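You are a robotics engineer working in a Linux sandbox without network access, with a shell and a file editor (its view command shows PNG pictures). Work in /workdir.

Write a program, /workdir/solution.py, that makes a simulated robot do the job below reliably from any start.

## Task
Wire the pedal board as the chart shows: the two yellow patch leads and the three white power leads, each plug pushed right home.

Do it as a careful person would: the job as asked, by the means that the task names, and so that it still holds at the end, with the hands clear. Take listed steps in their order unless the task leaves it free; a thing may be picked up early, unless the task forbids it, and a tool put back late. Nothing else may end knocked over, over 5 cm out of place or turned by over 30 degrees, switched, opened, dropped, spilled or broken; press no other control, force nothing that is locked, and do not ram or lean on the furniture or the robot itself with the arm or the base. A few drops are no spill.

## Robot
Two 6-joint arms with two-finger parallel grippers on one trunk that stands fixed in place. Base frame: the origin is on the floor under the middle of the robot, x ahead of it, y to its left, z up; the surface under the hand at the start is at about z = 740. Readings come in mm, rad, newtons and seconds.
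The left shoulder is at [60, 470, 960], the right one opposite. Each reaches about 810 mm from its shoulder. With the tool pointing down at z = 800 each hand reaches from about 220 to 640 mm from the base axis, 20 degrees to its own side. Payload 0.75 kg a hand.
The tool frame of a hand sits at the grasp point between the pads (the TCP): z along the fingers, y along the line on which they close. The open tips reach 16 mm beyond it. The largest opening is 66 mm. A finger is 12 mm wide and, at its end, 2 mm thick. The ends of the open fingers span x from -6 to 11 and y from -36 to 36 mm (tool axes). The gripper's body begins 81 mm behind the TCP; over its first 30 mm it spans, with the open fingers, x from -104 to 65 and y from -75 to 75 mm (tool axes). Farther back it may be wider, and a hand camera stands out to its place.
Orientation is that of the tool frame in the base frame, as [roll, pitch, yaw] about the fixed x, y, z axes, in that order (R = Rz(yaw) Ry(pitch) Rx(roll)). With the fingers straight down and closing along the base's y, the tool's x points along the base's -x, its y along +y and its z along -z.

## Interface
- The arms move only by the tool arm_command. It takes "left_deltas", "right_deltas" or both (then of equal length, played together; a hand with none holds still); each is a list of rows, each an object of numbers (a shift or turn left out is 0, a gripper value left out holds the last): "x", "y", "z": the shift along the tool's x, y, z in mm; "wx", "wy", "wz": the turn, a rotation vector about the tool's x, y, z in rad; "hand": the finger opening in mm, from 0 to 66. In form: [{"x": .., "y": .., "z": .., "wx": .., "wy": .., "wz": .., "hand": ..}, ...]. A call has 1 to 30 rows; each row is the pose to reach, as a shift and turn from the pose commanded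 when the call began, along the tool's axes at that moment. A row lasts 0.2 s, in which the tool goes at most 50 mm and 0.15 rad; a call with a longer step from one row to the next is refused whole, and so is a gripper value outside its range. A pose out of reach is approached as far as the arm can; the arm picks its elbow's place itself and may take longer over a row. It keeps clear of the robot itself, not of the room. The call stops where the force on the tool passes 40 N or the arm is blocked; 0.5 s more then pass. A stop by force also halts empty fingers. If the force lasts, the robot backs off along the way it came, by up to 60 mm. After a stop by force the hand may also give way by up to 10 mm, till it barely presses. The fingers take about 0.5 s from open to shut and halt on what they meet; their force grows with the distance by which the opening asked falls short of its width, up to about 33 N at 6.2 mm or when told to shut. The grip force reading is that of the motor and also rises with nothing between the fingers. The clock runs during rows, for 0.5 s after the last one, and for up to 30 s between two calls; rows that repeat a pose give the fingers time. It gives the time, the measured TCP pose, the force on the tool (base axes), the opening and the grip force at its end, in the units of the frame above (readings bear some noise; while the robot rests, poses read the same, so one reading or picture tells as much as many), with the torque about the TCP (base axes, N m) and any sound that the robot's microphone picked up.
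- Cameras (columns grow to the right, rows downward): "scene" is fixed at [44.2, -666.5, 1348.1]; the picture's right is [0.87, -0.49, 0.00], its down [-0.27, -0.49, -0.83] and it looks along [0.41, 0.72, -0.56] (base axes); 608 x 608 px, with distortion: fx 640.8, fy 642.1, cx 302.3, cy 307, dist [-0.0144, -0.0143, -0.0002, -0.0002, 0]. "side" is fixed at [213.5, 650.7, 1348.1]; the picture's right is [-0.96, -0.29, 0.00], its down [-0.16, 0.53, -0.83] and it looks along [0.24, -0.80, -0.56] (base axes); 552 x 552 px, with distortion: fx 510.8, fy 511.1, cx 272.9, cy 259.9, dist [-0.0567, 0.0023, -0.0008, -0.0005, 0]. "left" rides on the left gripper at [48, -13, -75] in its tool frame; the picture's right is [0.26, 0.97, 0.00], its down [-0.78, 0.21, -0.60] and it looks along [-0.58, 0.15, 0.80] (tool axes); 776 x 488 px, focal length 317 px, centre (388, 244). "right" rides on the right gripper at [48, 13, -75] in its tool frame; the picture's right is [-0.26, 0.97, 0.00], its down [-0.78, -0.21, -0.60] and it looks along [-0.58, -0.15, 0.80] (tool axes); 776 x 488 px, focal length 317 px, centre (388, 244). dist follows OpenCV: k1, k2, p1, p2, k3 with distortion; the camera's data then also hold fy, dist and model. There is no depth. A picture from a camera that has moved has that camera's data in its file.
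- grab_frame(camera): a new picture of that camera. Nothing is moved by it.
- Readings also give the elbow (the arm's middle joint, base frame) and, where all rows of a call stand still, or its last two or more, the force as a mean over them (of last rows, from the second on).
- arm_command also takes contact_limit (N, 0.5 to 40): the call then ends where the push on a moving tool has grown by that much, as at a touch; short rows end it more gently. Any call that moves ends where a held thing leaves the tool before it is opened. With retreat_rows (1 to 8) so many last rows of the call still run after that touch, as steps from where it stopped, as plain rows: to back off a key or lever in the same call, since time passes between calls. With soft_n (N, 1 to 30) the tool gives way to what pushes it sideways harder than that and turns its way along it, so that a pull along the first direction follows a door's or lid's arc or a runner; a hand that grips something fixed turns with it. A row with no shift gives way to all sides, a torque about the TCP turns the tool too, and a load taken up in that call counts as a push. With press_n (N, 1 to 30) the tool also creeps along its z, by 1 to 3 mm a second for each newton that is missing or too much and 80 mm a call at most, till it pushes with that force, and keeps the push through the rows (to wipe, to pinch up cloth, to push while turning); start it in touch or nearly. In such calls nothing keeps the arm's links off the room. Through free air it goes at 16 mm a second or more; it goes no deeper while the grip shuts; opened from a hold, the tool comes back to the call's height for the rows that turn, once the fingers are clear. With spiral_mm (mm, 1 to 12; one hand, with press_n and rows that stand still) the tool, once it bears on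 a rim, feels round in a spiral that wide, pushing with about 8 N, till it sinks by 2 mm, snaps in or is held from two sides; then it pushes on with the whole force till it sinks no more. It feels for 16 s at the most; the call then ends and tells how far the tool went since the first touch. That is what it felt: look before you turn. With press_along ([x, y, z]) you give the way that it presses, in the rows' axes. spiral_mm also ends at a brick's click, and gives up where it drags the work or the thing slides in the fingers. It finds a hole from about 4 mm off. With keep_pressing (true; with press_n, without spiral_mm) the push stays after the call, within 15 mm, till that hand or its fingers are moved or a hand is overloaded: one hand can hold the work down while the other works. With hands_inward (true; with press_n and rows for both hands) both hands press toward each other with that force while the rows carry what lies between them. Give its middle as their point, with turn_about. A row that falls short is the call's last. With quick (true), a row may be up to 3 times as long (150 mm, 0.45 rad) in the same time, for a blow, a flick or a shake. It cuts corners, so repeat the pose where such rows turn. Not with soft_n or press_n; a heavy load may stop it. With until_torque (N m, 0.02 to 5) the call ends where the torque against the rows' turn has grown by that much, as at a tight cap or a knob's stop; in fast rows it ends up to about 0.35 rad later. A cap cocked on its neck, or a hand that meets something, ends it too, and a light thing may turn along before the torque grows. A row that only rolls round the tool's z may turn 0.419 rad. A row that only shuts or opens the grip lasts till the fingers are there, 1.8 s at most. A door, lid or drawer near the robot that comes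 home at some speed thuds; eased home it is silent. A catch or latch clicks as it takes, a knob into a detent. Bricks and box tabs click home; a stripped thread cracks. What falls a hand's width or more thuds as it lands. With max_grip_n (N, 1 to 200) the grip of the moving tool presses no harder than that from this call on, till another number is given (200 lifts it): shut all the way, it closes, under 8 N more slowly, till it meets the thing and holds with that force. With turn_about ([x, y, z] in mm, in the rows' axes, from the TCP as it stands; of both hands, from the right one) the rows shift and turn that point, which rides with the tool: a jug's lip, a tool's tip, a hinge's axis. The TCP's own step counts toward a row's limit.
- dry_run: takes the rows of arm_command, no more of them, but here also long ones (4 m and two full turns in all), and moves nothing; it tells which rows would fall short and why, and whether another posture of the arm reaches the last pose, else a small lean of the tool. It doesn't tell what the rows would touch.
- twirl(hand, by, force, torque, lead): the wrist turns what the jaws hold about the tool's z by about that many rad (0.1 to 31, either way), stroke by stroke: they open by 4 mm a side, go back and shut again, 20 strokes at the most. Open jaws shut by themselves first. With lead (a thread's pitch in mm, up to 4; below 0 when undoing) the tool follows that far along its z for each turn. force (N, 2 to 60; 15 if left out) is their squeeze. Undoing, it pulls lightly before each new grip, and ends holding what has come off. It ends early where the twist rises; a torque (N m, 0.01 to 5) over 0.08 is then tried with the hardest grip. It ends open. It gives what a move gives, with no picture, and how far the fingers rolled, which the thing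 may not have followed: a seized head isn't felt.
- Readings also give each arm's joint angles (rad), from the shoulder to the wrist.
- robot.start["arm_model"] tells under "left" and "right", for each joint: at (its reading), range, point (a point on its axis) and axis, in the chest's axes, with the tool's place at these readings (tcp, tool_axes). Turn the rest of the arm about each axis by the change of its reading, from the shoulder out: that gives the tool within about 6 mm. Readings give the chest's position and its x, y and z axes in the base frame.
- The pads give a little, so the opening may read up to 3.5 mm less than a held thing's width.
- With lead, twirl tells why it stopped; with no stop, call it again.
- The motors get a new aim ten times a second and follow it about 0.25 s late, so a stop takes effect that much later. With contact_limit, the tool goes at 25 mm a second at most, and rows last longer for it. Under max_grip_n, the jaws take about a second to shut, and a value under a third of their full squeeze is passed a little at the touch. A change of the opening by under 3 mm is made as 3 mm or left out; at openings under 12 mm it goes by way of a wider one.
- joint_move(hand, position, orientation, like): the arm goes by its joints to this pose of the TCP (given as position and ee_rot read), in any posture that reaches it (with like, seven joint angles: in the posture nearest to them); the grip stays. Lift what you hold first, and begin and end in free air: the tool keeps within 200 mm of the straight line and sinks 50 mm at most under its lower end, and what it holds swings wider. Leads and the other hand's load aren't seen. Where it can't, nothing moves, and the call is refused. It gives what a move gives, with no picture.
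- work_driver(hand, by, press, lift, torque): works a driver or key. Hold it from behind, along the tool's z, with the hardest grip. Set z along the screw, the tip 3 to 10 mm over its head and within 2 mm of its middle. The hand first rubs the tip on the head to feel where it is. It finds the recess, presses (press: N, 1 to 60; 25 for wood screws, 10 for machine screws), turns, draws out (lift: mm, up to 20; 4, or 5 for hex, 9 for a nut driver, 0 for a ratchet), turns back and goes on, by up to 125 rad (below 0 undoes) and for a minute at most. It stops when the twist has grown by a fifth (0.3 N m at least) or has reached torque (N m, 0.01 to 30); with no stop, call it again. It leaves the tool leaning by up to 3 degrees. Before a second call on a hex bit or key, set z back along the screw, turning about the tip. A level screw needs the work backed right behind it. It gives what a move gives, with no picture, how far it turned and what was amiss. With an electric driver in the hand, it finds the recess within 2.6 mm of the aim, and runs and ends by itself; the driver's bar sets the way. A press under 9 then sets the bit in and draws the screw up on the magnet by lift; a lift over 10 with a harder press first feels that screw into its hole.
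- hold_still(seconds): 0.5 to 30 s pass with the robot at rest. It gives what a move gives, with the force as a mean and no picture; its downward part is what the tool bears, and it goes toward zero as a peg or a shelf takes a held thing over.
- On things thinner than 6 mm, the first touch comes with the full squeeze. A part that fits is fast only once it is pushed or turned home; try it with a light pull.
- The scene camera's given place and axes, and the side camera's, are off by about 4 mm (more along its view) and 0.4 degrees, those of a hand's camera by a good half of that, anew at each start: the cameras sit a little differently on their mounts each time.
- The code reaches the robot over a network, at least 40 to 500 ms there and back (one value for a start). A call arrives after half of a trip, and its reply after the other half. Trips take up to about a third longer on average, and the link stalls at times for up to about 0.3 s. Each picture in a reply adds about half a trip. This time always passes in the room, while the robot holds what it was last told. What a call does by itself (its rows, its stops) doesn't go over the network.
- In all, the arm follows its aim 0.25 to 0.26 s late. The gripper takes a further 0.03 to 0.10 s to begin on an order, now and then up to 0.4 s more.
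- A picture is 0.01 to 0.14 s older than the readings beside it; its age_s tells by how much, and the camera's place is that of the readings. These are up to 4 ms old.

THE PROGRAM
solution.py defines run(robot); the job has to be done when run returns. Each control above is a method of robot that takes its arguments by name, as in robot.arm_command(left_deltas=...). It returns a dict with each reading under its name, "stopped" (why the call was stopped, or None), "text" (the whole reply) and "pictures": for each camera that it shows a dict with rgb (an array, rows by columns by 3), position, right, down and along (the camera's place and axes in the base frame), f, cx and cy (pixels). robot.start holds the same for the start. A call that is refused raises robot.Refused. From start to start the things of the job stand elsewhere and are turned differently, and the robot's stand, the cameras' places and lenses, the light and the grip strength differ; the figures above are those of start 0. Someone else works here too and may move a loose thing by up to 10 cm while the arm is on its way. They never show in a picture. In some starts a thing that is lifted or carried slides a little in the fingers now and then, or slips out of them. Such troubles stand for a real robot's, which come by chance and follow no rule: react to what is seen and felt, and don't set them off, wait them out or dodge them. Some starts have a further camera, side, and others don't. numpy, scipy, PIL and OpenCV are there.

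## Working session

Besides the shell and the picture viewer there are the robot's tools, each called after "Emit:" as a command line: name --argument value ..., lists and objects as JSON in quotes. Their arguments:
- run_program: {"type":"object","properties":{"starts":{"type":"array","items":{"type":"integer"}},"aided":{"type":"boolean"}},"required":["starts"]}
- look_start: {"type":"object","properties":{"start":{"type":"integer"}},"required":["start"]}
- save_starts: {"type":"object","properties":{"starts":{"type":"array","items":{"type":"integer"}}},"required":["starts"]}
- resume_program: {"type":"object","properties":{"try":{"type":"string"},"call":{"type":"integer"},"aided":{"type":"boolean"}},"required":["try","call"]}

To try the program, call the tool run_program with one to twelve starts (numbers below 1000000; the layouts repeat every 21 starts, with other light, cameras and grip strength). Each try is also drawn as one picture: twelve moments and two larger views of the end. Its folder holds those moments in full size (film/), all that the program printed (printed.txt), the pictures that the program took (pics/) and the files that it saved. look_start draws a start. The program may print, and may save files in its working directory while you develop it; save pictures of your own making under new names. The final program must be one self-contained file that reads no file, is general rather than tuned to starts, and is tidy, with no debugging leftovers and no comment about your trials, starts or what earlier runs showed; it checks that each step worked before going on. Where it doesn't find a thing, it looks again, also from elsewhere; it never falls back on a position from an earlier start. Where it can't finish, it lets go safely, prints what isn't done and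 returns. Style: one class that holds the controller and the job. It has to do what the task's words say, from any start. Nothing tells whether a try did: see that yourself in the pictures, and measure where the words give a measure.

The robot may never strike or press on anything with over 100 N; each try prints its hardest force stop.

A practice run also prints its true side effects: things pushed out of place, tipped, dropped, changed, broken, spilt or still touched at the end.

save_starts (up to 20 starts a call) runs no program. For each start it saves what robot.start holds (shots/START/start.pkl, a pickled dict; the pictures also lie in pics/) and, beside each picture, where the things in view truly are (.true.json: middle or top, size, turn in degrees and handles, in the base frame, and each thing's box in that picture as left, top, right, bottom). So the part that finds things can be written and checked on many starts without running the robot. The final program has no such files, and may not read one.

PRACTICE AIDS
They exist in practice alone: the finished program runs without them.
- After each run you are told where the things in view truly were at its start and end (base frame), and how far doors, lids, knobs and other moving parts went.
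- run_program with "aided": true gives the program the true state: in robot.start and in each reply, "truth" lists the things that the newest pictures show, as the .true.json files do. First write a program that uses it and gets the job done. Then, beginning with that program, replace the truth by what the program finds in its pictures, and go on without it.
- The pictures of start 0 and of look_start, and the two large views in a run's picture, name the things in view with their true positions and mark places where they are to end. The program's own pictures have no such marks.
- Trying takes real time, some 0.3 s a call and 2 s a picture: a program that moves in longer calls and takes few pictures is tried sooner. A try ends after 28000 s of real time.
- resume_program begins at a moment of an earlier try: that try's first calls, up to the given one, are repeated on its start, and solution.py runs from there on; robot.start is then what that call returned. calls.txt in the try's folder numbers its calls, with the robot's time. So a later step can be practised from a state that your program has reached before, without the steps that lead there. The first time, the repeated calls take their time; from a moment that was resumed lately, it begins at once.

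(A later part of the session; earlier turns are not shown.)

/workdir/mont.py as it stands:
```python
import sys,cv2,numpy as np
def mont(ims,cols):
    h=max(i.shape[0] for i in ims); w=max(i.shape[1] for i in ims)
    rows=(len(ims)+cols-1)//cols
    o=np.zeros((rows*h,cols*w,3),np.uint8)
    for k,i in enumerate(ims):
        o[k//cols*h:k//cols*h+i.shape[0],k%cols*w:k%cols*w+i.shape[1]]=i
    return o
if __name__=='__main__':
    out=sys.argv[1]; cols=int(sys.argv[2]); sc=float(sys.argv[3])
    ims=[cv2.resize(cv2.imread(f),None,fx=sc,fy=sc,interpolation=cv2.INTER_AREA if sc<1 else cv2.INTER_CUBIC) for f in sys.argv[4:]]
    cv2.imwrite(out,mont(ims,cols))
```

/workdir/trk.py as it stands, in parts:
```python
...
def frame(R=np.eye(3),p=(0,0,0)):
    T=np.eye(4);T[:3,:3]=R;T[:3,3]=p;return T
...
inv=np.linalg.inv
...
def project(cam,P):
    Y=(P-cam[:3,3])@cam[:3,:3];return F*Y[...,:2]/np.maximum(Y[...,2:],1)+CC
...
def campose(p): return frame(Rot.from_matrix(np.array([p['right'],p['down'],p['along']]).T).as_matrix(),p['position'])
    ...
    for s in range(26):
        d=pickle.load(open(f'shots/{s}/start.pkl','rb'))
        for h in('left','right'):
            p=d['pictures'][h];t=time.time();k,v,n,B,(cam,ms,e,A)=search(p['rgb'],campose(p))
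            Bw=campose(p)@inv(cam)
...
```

View /workdir/tmp/a.png

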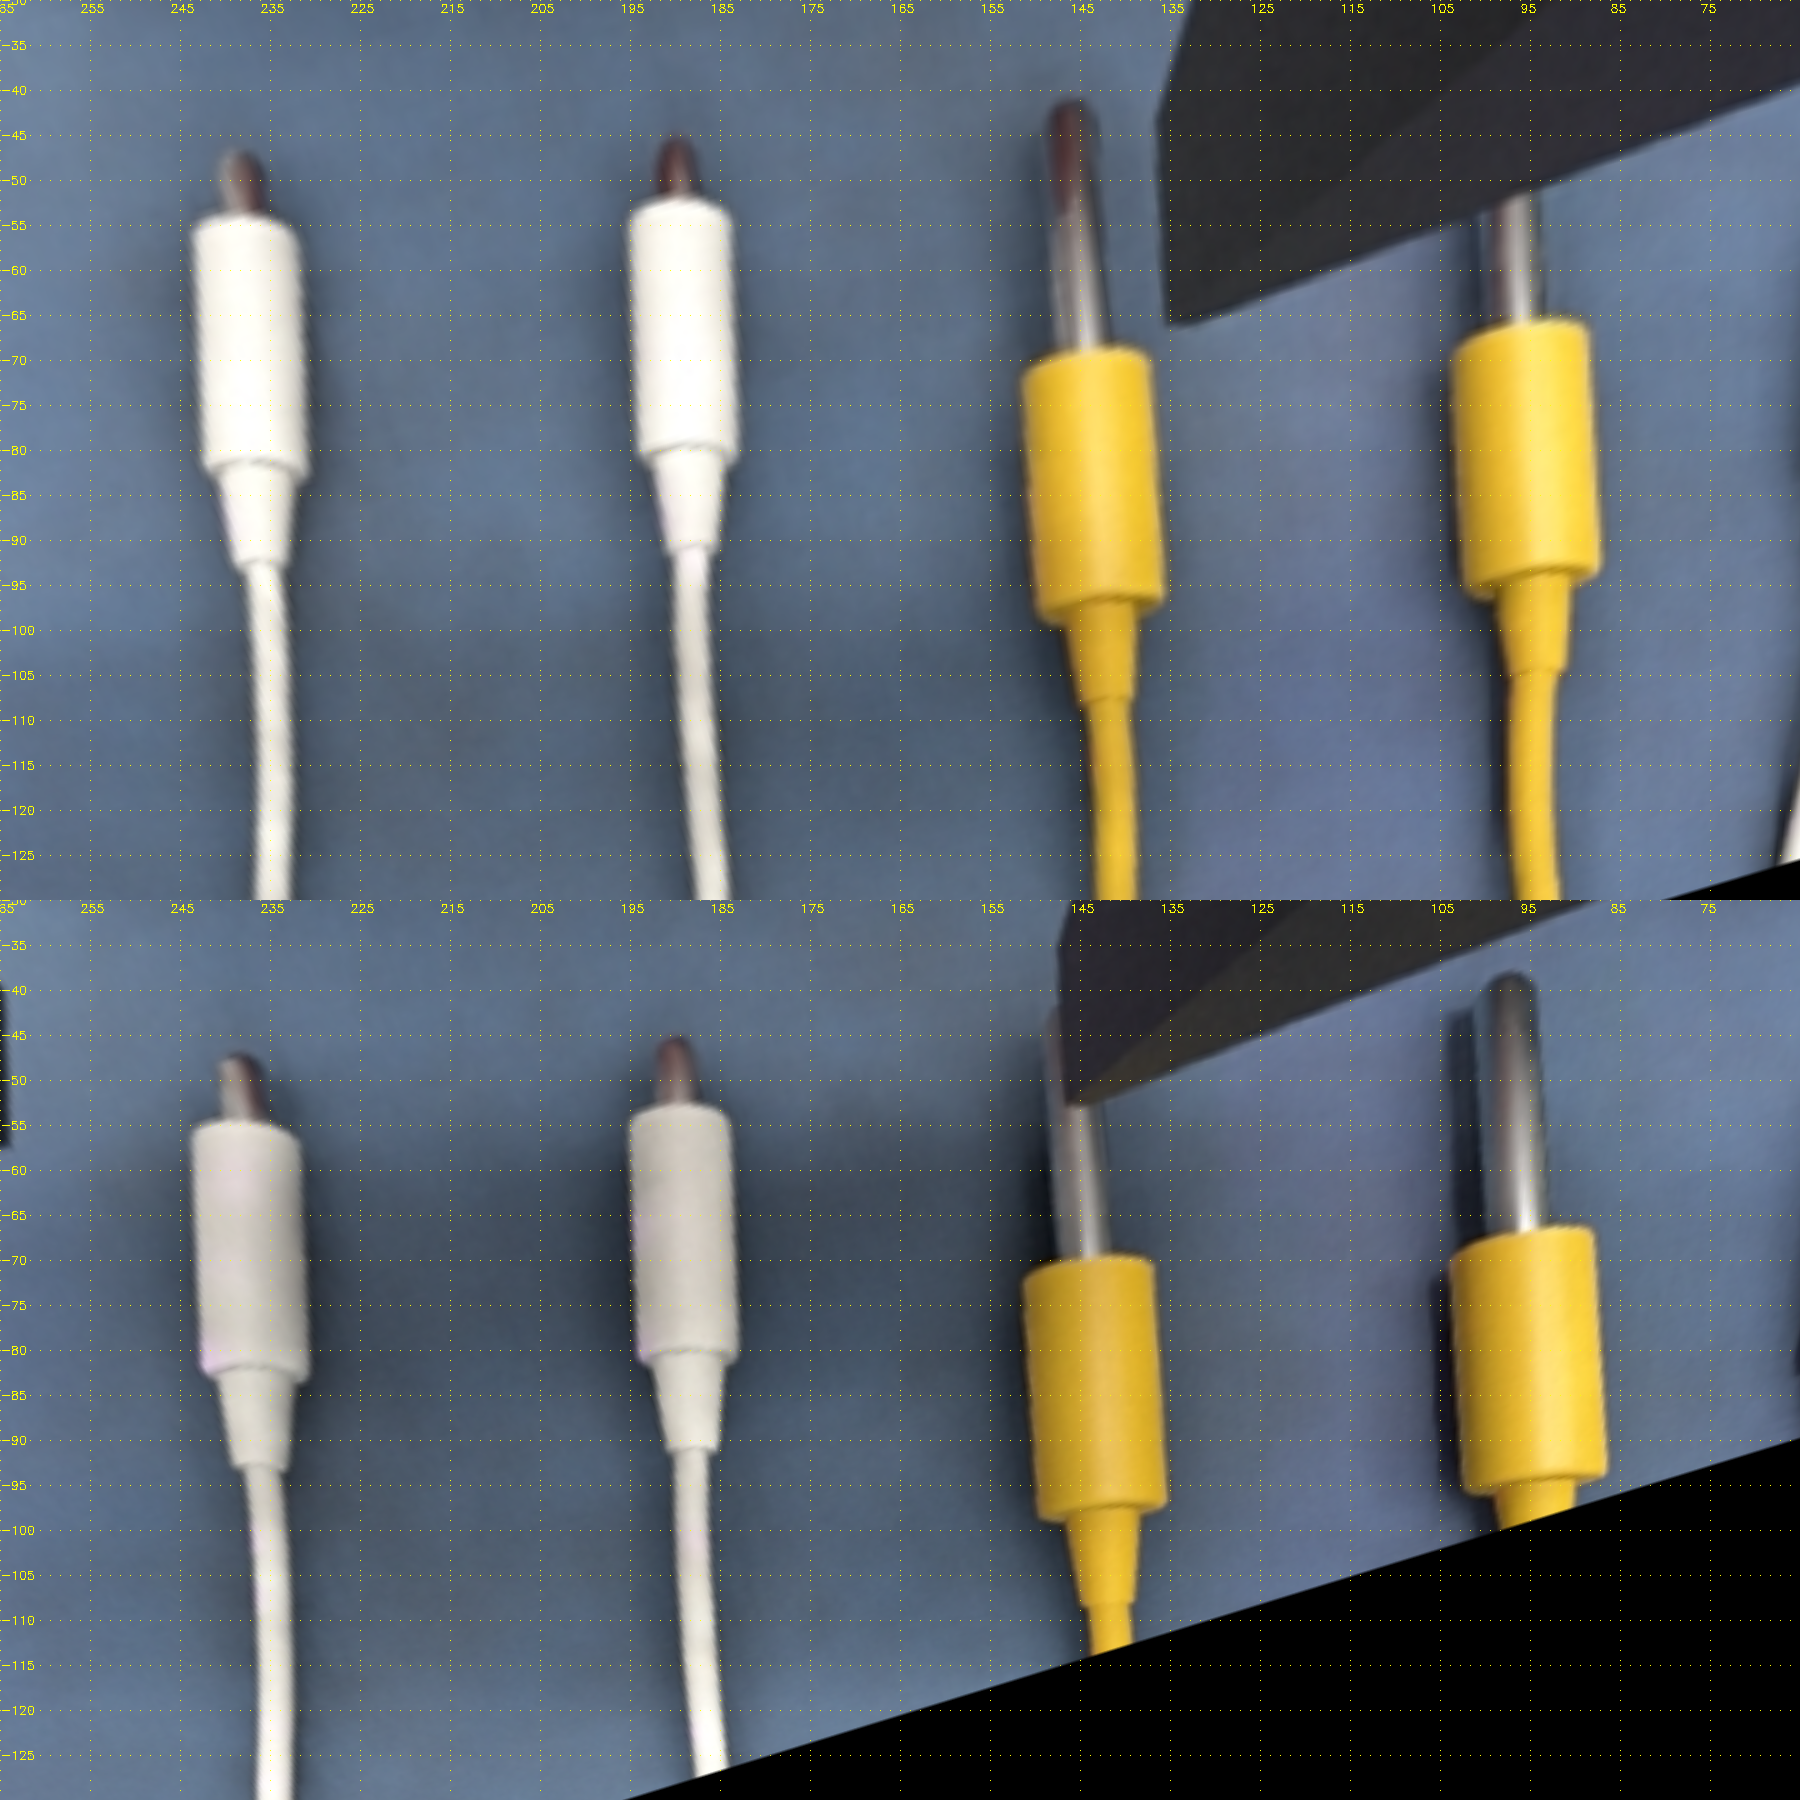

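```bash
cd /workdir; cat > c6.py <<'E'
import pickle,numpy as np,cv2
from trk import *
from mont import mont
L=pickle.load(open('runs/003_start0/log.pkl','rb'))
ims=[]
for i in (1,3,4,8,11,12):
    r,h,p=L[i];T=frame(Rot.from_euler('xyz',r[h+'_ee_rot']).as_matrix(),r[h+'_position']);cam=inv(T)@campose(p)
    g=r[h+'_grip_width']
    x0,y0=(260,130) if h=='left' else (250,130)
    I=cv2.resize((255*(p['rgb'][y0:y0+200,x0:x0+260,::-1]/255.)**.6).astype(np.uint8),None,fx=3.4,fy=3.4,interpolation=cv2.INTER_CUBIC)
    for s in(-1,1):
        P=np.array([[-6,0,-20],[-6,0,16],[6,0,16],[11,0,6],[6,0,16],[6,2,16],[-6,2,16]],float);P[:,1]=(P[:,1]+g/2)*s
        uv=(project(cam,P)-[x0,y0]+.5)*3.4-.5
        cv2.polylines(I,[np.int32(uv*16)],False,(0,255,255),1,cv2.LINE_AA,4)
    ims.append(I[::-1,::-1])
cv2.imwrite('tmp/a.png',mont(ims,2))
E
python3 c6.py
```

```text
(no output)
```

View /workdir/tmp/a.png

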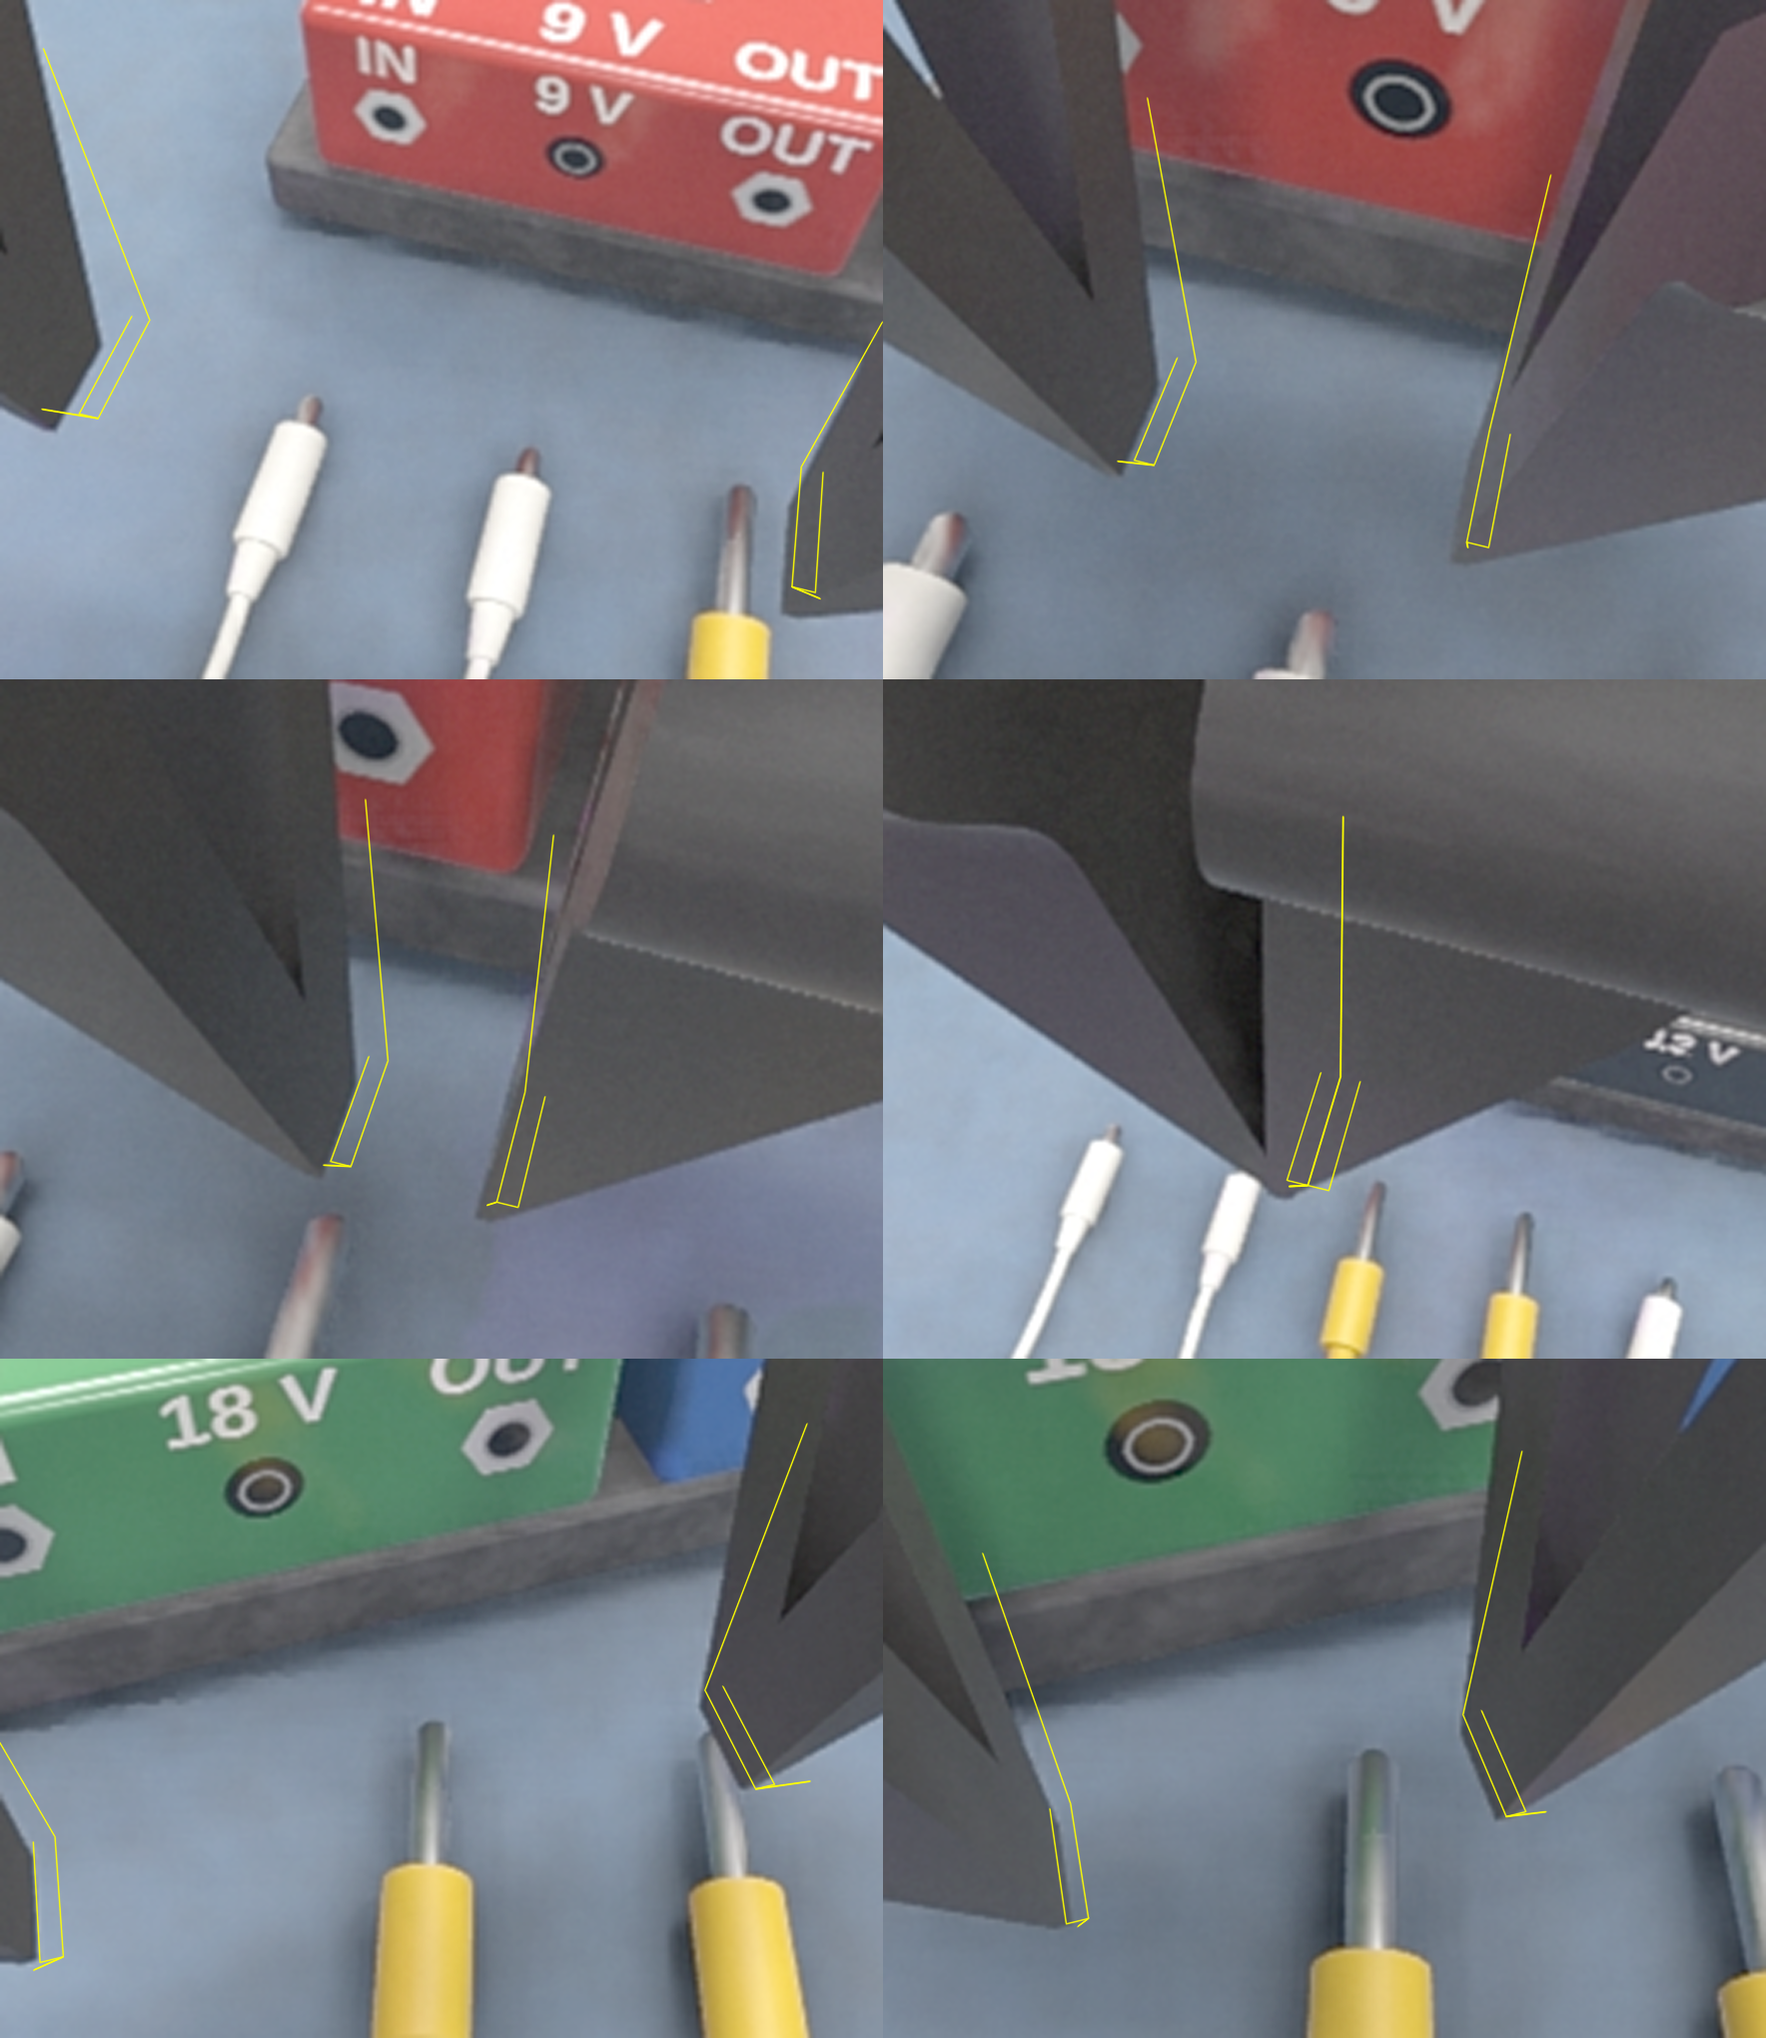

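```bash
cd /workdir; cat > c7.py <<'E'
import pickle,numpy as np,cv2
from trk import *
from mont import mont
from scipy.optimize import least_squares
np.set_printoptions(linewidth=200,suppress=True,precision=2)
def edges(img,uv,n,reach,floor):
    t=np.arange(-reach-1,reach+1.01,.5);P=(uv[:,None]+n[:,None]*t[:,None]).astype(np.float32)
    v=cv2.remap(img,P[...,0],P[...,1],cv2.INTER_LINEAR,borderMode=cv2.BORDER_REPLICATE)
    g=v[:,:-2]-v[:,2:];t=t[1:-1]
    k=np.argmax((g*np.exp(-.5*(t/reach)**2))[:,1:-1],1)+1;i=np.arange(len(k))
    a,b,c=g[i,k-1],g[i,k],g[i,k+1]
    off=t[k]+.25*np.clip((a-c)/np.minimum(a-2*b+c,-1e-6),-2,2)
    return uv+n*off[:,None],b>floor
def outline(shape,g):
    V=shape.reshape(-1,3);out=[];tan=[];sg=[]
    for s in(-1,1):
        W=(V+[0,g/2,0])*[1,s,1]
        for a,b,ts in((0,1,np.linspace(.05,.93,14)),(1,2,np.linspace(.15,.85,8)),(3,4,np.linspace(.08,.95,14))):
            out.append(W[a]+ts[:,None]*(W[b]-W[a]));tan.append(np.tile(W[b]-W[a],(len(ts),1)));sg+=[s]*len(ts)
    return np.vstack(out),np.vstack(tan),np.array(sg)
def model(cam,shape,g,d):
    P,T,sg=outline(shape,g);uv=project(cam,P-d);t=project(cam,P-d+T*.01)-uv;t/=np.linalg.norm(t,axis=1)[:,None]
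    return uv,np.c_[-t[:,1],t[:,0]]*-sg[:,None]
D=[]
def add(r,h,p):
    T=frame(Rot.from_euler('xyz',r[h+'_ee_rot']).as_matrix(),r[h+'_position'])
    img=cv2.GaussianBlur(-np.sqrt(p['rgb'].max(2).astype(np.float32)),(0,0),.8)
    return (inv(T)@campose(p),r[h+'_grip_width'],img,p['rgb'])
for s in range(26):
    d=pickle.load(open(f'shots/{s}/start.pkl','rb'))
    for h in('left','right'): D.append(((s,h),)+add(d,h,d['pictures'][h]))
L=pickle.load(open('runs/003_start0/log.pkl','rb'))
for i in(3,4,5,12,13): D.append(((0,L[i][1]),)+add(*L[i]))
keys=sorted({d[0] for d in D});off=np.zeros((len(keys),3))
shape=np.array([[-6,0,-12],[-6,.8,16],[6,.8,16],[6,2.8,16],[20,14,-4.]]).ravel()
zfix=[2,14];scale=1.
def unpack(x):
    sh=shape.copy();sh[[0,1,3,4,5,6,10,12,13]]=x[:9];sh[7]=sh[4];sh[8]=sh[11]=sh[5];sh[9]=sh[6];return sh,x[9],x[10:].reshape(-1,3)
x=np.r_[shape[[0,1,3,4,5,6,10,12,13]],1,off.ravel()]
from scipy.sparse import lil_matrix
for reach in(16,10,5,3,2):
    sh,sc,off=unpack(x);E=[]
    for k,cam,g,img,_ in D:
        uv,n=model(cam,sh,g*sc,off[keys.index(k)]);e,ok=edges(img,uv,n,reach,.4);E.append((e,n,ok))
    def res(x):
        sh,sc,off=unpack(x);r=[((model(d[1],sh,d[2]*sc,off[keys.index(d[0])])[0]-e)*n).sum(1)*ok/.5 for d,(e,n,ok) in zip(D,E)]
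        return np.r_[np.concatenate(r),off.ravel()/2*1.]
    Sp=lil_matrix((len(D)*72+off.size,len(x)));Sp[:len(D)*72,:10]=1
    for i,d in enumerate(D): j=keys.index(d[0]);Sp[i*72:i*72+72,10+3*j:13+3*j]=1
    for j in range(off.size):Sp[len(D)*72+j,10+j]=1
    o=least_squares(res,x,jac_sparsity=Sp,loss='soft_l1',max_nfev=15,x_scale='jac');x=o.x;sh,sc,off=unpack(x)
    print(reach,np.median(abs(o.fun[o.fun!=0]))*.5,sh,sc,off.mean(0),off.std(0))
print(off[:12])
ims=[]
for i in(0,1,6,9,52,53,55,56):
    k,cam,g,img,rgb=D[i];I=cv2.resize(rgb[120:320,240:540,::-1],None,fx=3,fy=3,interpolation=cv2.INTER_CUBIC)
    uv,n=model(cam,sh,g*sc,off[keys.index(k)])
    for u,m in zip((uv-[240,120]+.5)*3-.5,n): cv2.line(I,np.int32(u*16),np.int32((u+m*8)*16),(0,255,255),1,cv2.LINE_AA,4)
    ims.append(I[::-1,::-1])
cv2.imwrite('tmp/a.png',mont(ims[:2]+ims[4:6],2))
E
time python3 c7.py
```

```text
16 0.8185475478975622 [ -8.34   1.57 -12.    -1.92   0.28  16.19   7.39   0.28  16.19   7.39   1.21  16.19  15.52  18.87  -4.  ] 1.0007189675604413 [0.05 0.13 0.49] [1.92 1.45 2.14]
10 0.29947285617501057 [-10.26   2.41 -12.    -1.24   0.12  16.1    8.61   0.12  16.1    8.61   6.82  16.1   12.72 -35.16  -4.  ] 1.0024074779330736 [0.12 0.11 0.3 ] [2.01 1.55 2.14]
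5 0.19753132446464744 [-10.66   2.66 -12.    -1.03   0.07  15.85   8.47   0.07  15.85   8.47  -3.63  15.85  10.26 -50.41  -4.  ] 1.001886215974846 [0.18 0.11 0.27] [2.07 1.57 2.  ]
3 0.18550609221047965 [-12.07   2.74 -12.    -1.95   0.01  17.03   5.26   0.01  17.03   5.26 -17.95  17.03   9.63 -54.6   -4.  ] 1.0188237056751663 [-0.01  0.12  0.09] [2.12 1.62 1.98]
2 0.18098490769883124 [-12.82   2.83 -12.    -2.37  -0.01  17.82   6.26  -0.01  17.82   6.26 -12.2   17.82   8.89 -59.19  -4.  ] 1.0280472272332635 [-0.01  0.12  0.1 ] [2.14 1.65 2.  ]
[[-0.76 -1.81  3.38]
 [ 2.49 -0.99  0.27]
 [-0.43  0.54  0.81]
 [ 0.38  1.04  1.83]
 [ 1.22 -0.55 -1.44]
 [ 1.23  0.49 -0.54]
 [-3.73  1.77  2.67]
 [-2.45  2.02  3.5 ]
 [ 1.75  0.77 -1.17]
 [ 2.59 -2.42 -1.16]
 [ 0.85  0.61 -0.72]
 [-0.35  0.91  0.93]]
real	0m25.021s
user	0m20.615s
sys	0m4.404s
```

View /workdir/tmp/a.png

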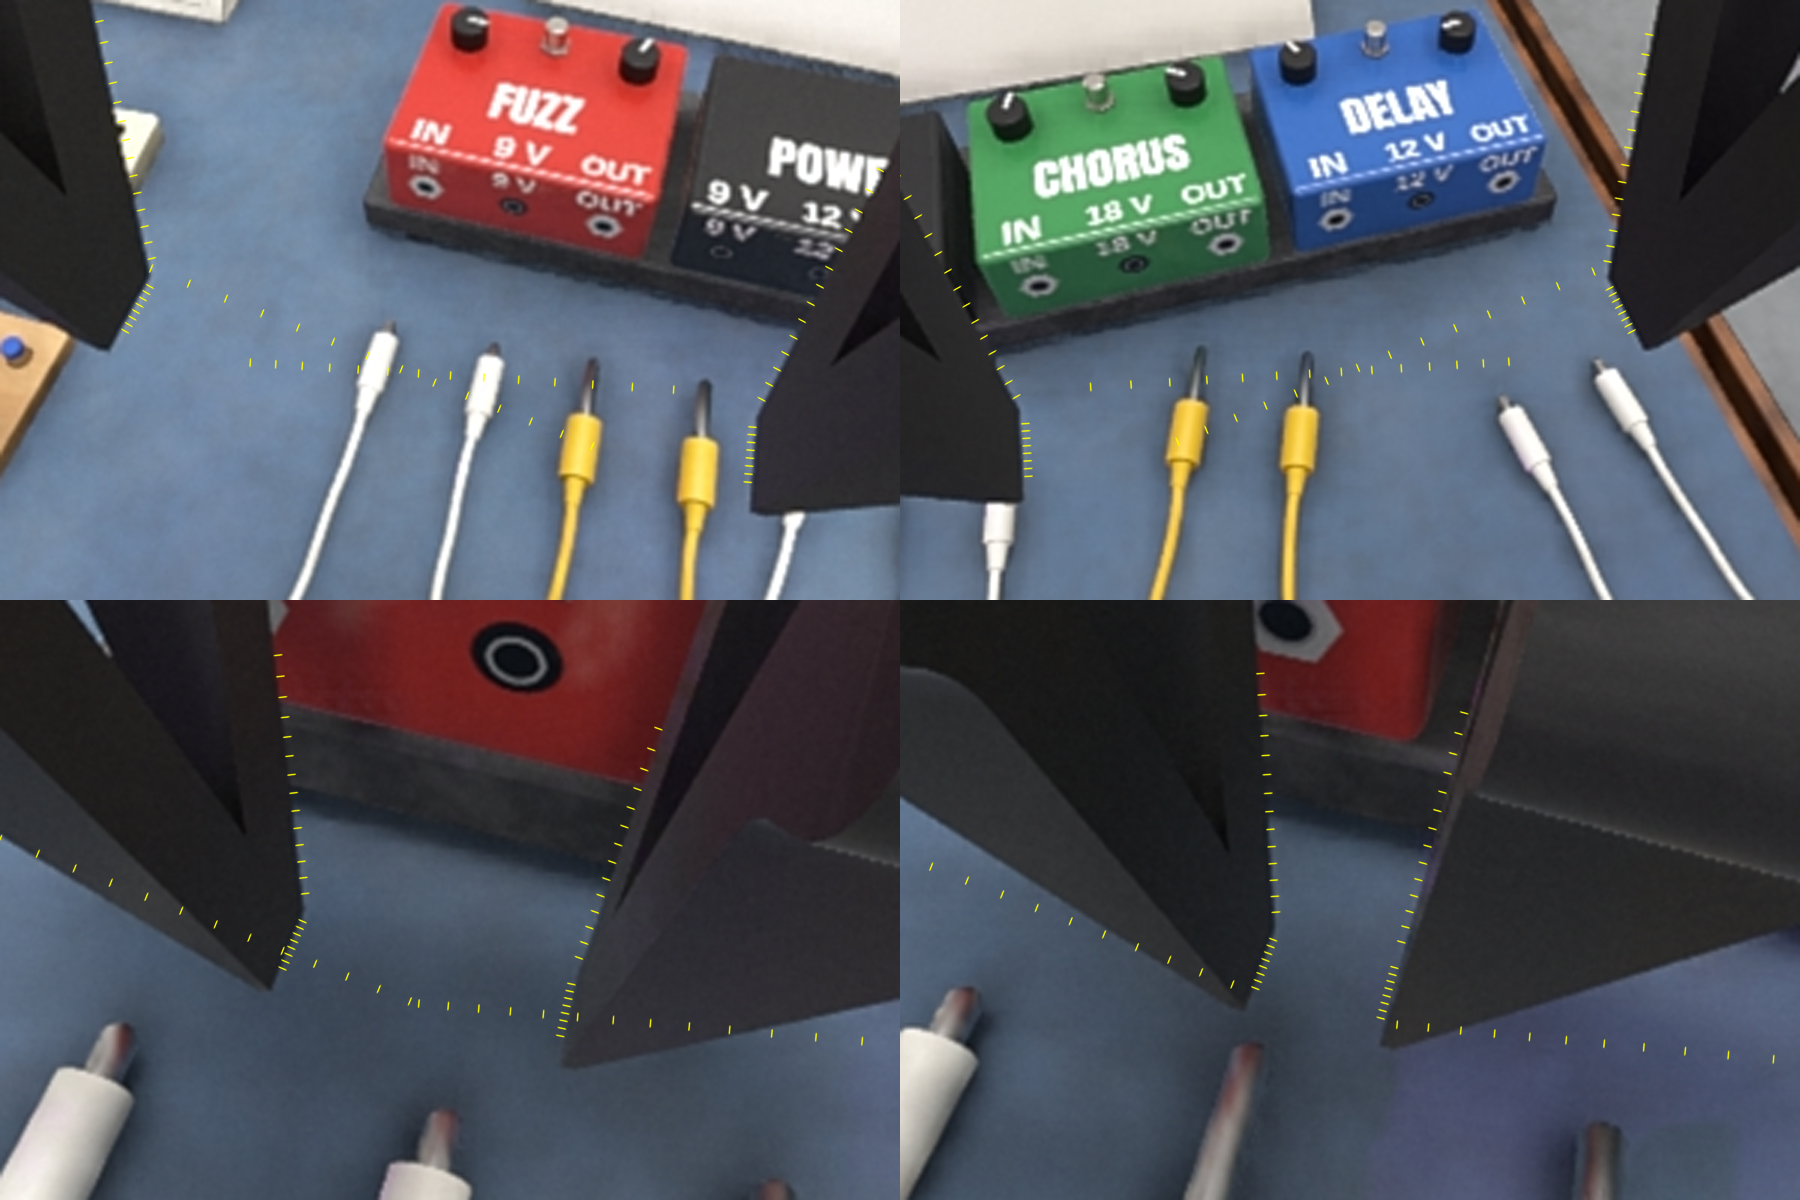

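```bash
cd /workdir; sed -i 's/shape=np.array(\[\[-6,0,-12\],\[-6,.8,16\],\[6,.8,16\],\[6,2.8,16\],\[20,14,-4.\]\])/shape=np.array([[-10,2,-12],[-4,.2,16],[7,.2,16],[7,1.8,16],[11,12,-4.]])/' c7.py; sed -i 's/for reach in(16,10,5,3,2):/for reach in(16,16,10,10,5,3,2):/; s/max_nfev=15/max_nfev=6 if reach>8 else 30/' c7.py; sed -i 's/return np.r_\[np.concatenate(r),off.ravel()\/2\*1.\]/return np.r_[np.concatenate(r),off.ravel()\/2*1.]/' c7.py; time python3 c7.py
```

```text
16 3.5429071386712945 [ -9.98   2.01 -12.    -3.97   0.2   16.01   7.03   0.2   16.01   7.03   1.89  16.01  11.02  12.05  -4.  ] 1.0001903058958497 [-0.53 -0.05 -0.27] [1.29 0.24 0.59]
16 2.685356742782433 [ -9.97   2.02 -12.    -3.94   0.21  16.03   7.06   0.21  16.03   7.06   1.98  16.03  11.03  12.09  -4.  ] 1.0004024585488327 [-0.73 -0.05 -0.73] [1.45 0.35 1.69]
10 1.0474799413242244 [-10.07   2.03 -12.    -3.58   0.27  16.05   7.18   0.27  16.05   7.18   2.31  16.05  11.07  12.14  -4.  ] 1.0011656704600458 [-0.81 -0.09 -1.08] [1.51 0.99 3.34]
10 0.9391267761979711 [-10.07   2.03 -12.    -3.53   0.27  16.05   7.19   0.27  16.05   7.19   2.32  16.05  11.07  12.13  -4.  ] 1.001245149294618 [-0.99 -0.09 -1.08] [1.89 1.   3.34]
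5 0.23884690449622425 [-15.8    3.01 -12.    -4.8    0.03  22.24   5.73   0.03  22.24   5.73   2.55  22.24  11.19  13.53  -4.  ] 1.0701919719846675 [-0.09  0.05 -0.34] [2.14 1.55 3.55]
3 0.2269011050730622 [-16.58   3.13 -12.    -4.77  -0.04  22.11   5.68  -0.04  22.11   5.68   2.52  22.11  11.15  13.2   -4.  ] 1.0726265928735432 [-0.14  0.09 -0.38] [2.17 1.62 3.65]
2 0.23792485549591763 [-16.54   3.11 -12.    -4.75  -0.07  21.99   5.74  -0.07  21.99   5.74   2.37  21.99  11.08  13.32  -4.  ] 1.0728747338199236 [-0.16  0.11 -0.41] [2.19 1.64 3.73]
[[-1.07 -2.45  3.97]
 [ 2.4  -0.53  0.67]
 [-0.84  0.05  1.03]
 [ 0.09  1.58  2.19]
 [ 1.09 -1.14 -1.02]
 [ 1.15  1.06 -0.23]
 [-4.27  1.35  2.83]
 [-1.29  1.85 -0.36]
 [ 1.76  0.32 -0.4 ]
 [ 2.35 -2.03 -1.  ]
 [ 0.7   0.14 -0.25]
 [-0.6   1.49  1.43]]
real	0m26.558s
user	0m25.304s
sys	0m1.413s
```

View /workdir/tmp/a.png

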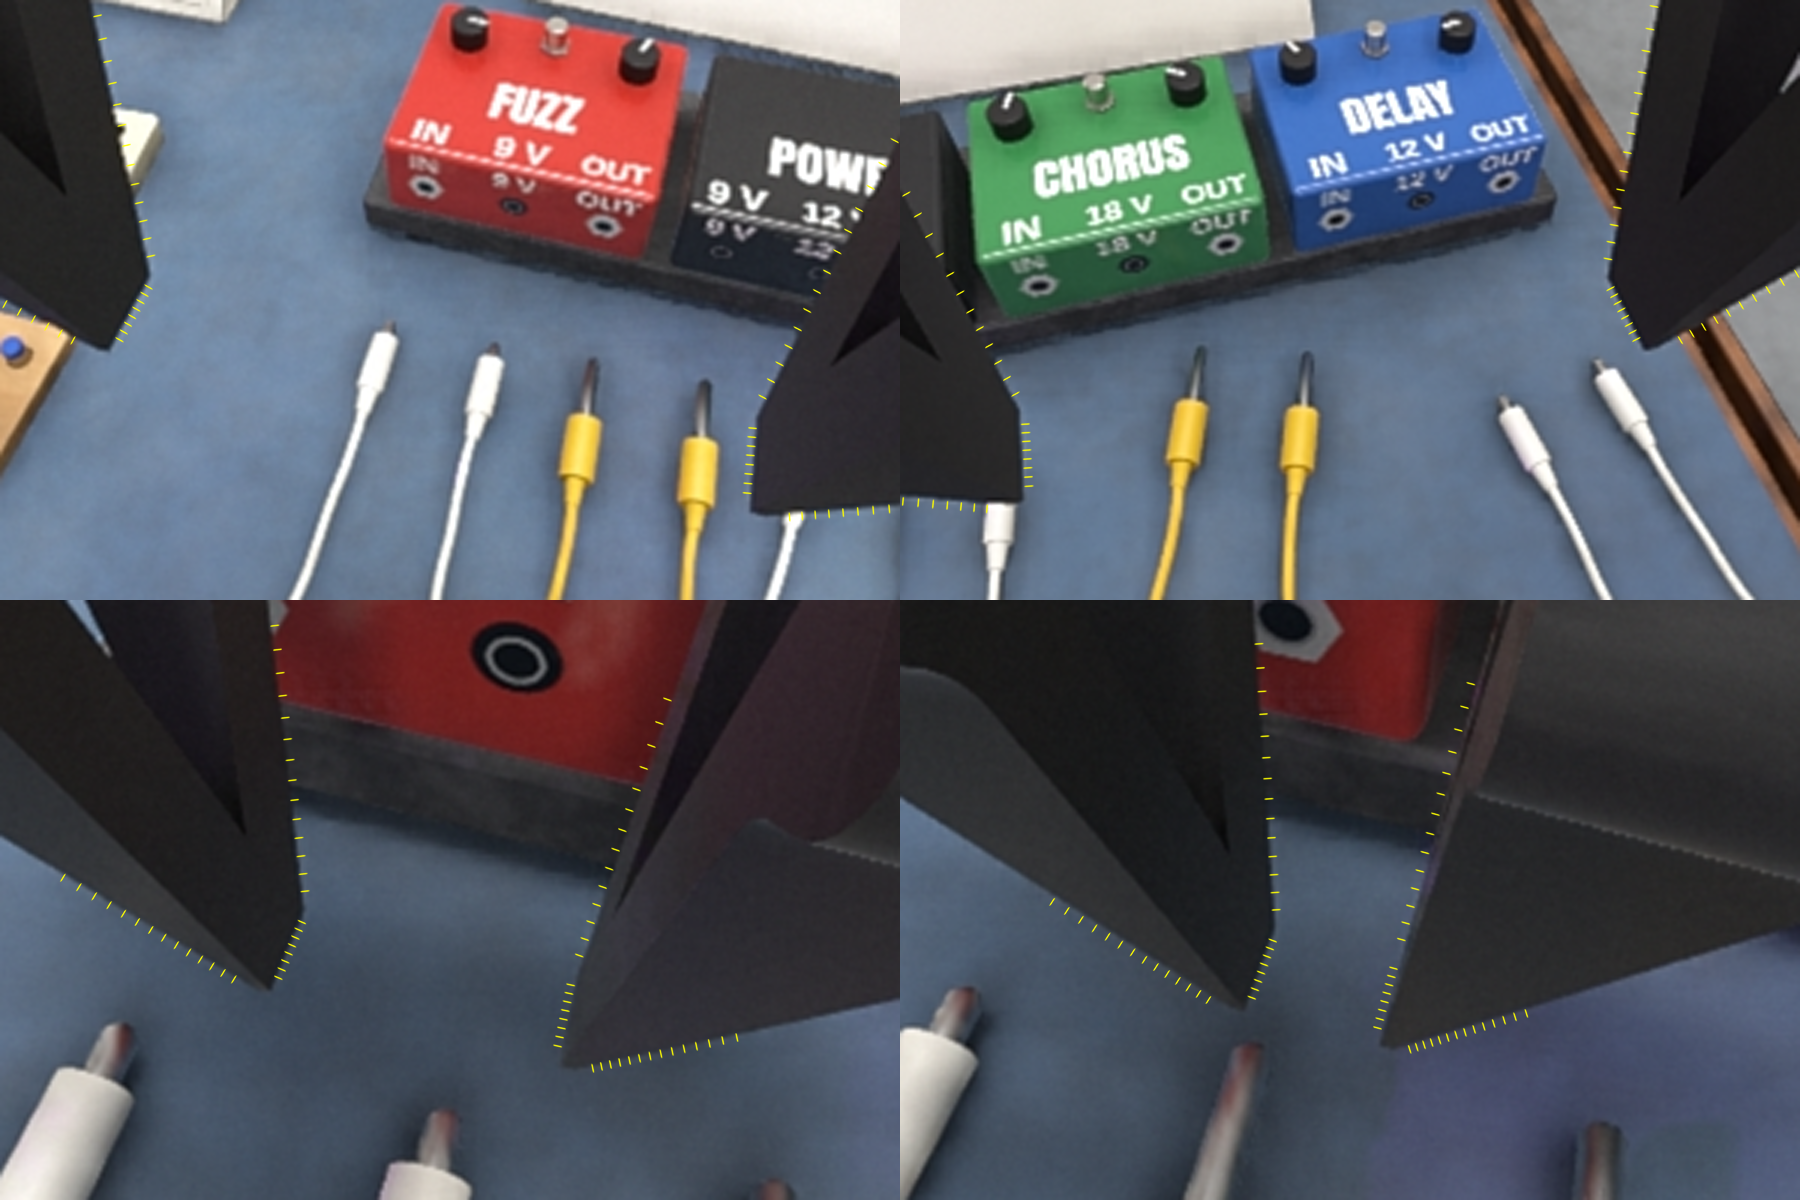

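```bash
cd /workdir; python3 - <<'E'
s=open('c7.py').read()
s=s.replace("[[-10,2,-12],[-4,.2,16],[7,.2,16],[7,1.8,16],[11,12,-4.]]","[[-10.7,2.6,-12],[-1.5,0,16],[8.4,0,16],[8.4,2.2,16],[12.5,10.5,-4.]]")
s=s.replace("sh[7]=sh[4];","sh[5]=16;sh[7]=sh[4];").replace("(16,16,10,10,5,3,2)","(16,16,10,5,3,2)").replace("max_nfev=6 if reach>8 else 30","max_nfev=30")
open('c7.py','w').write(s)
E
time python3 c7.py
```

```text
16 0.24285556891114995 [-11.42   2.81 -12.    -1.4    0.01  16.     8.31   0.01  16.     8.31   2.73  16.    12.47  11.08  -4.  ] 1.0070149570834117 [-0.01  0.11  0.22] [2.08 1.53 1.87]
16 0.23844592533761258 [-11.48   2.8  -12.    -1.49   0.02  16.     8.29   0.02  16.     8.29   2.65  16.    12.43  11.03  -4.  ] 1.008837815564617 [0.02 0.12 0.  ] [2.13 1.59 1.91]
10 0.22713497484677603 [-11.38   2.71 -12.    -1.53   0.01  16.     8.27   0.01  16.     8.27   2.63  16.    12.42  10.97  -4.  ] 1.0096771650219671 [ 0.02  0.12 -0.05] [2.13 1.59 1.93]
5 0.2146370207439805 [-11.36   2.67 -12.    -1.54  -0.    16.     8.26  -0.    16.     8.26   2.58  16.    12.41  10.89  -4.  ] 1.010848699965954 [ 0.02  0.12 -0.09] [2.13 1.59 1.93]
3 0.21261483971009437 [-11.29   2.57 -12.    -1.54  -0.07  16.     8.27  -0.07  16.     8.27   2.53  16.    12.39  10.89  -4.  ] 1.012667426131465 [ 0.01  0.12 -0.07] [2.13 1.59 1.93]
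2 0.20717824374450938 [-11.3    2.56 -12.    -1.54  -0.07  16.     8.25  -0.07  16.     8.25   2.56  16.    12.4   10.84  -4.  ] 1.013053953368855 [ 0.01  0.12 -0.07] [2.13 1.59 1.94]
[[-0.73 -1.58  3.2 ]
 [ 2.52 -1.16  0.16]
 [-0.51  0.76  0.45]
 [ 0.4   0.8   1.58]
 [ 1.27 -0.35 -1.5 ]
 [ 1.31  0.29 -0.71]
 [-3.82  2.02  2.12]
 [-2.42  1.78  3.15]
 [ 1.95  1.01 -0.97]
 [ 2.55 -2.64 -1.45]
 [ 0.93  0.79 -0.81]
 [-0.32  0.63  0.83]]
real	0m34.847s
user	0m34.285s
sys	0m0.728s
```

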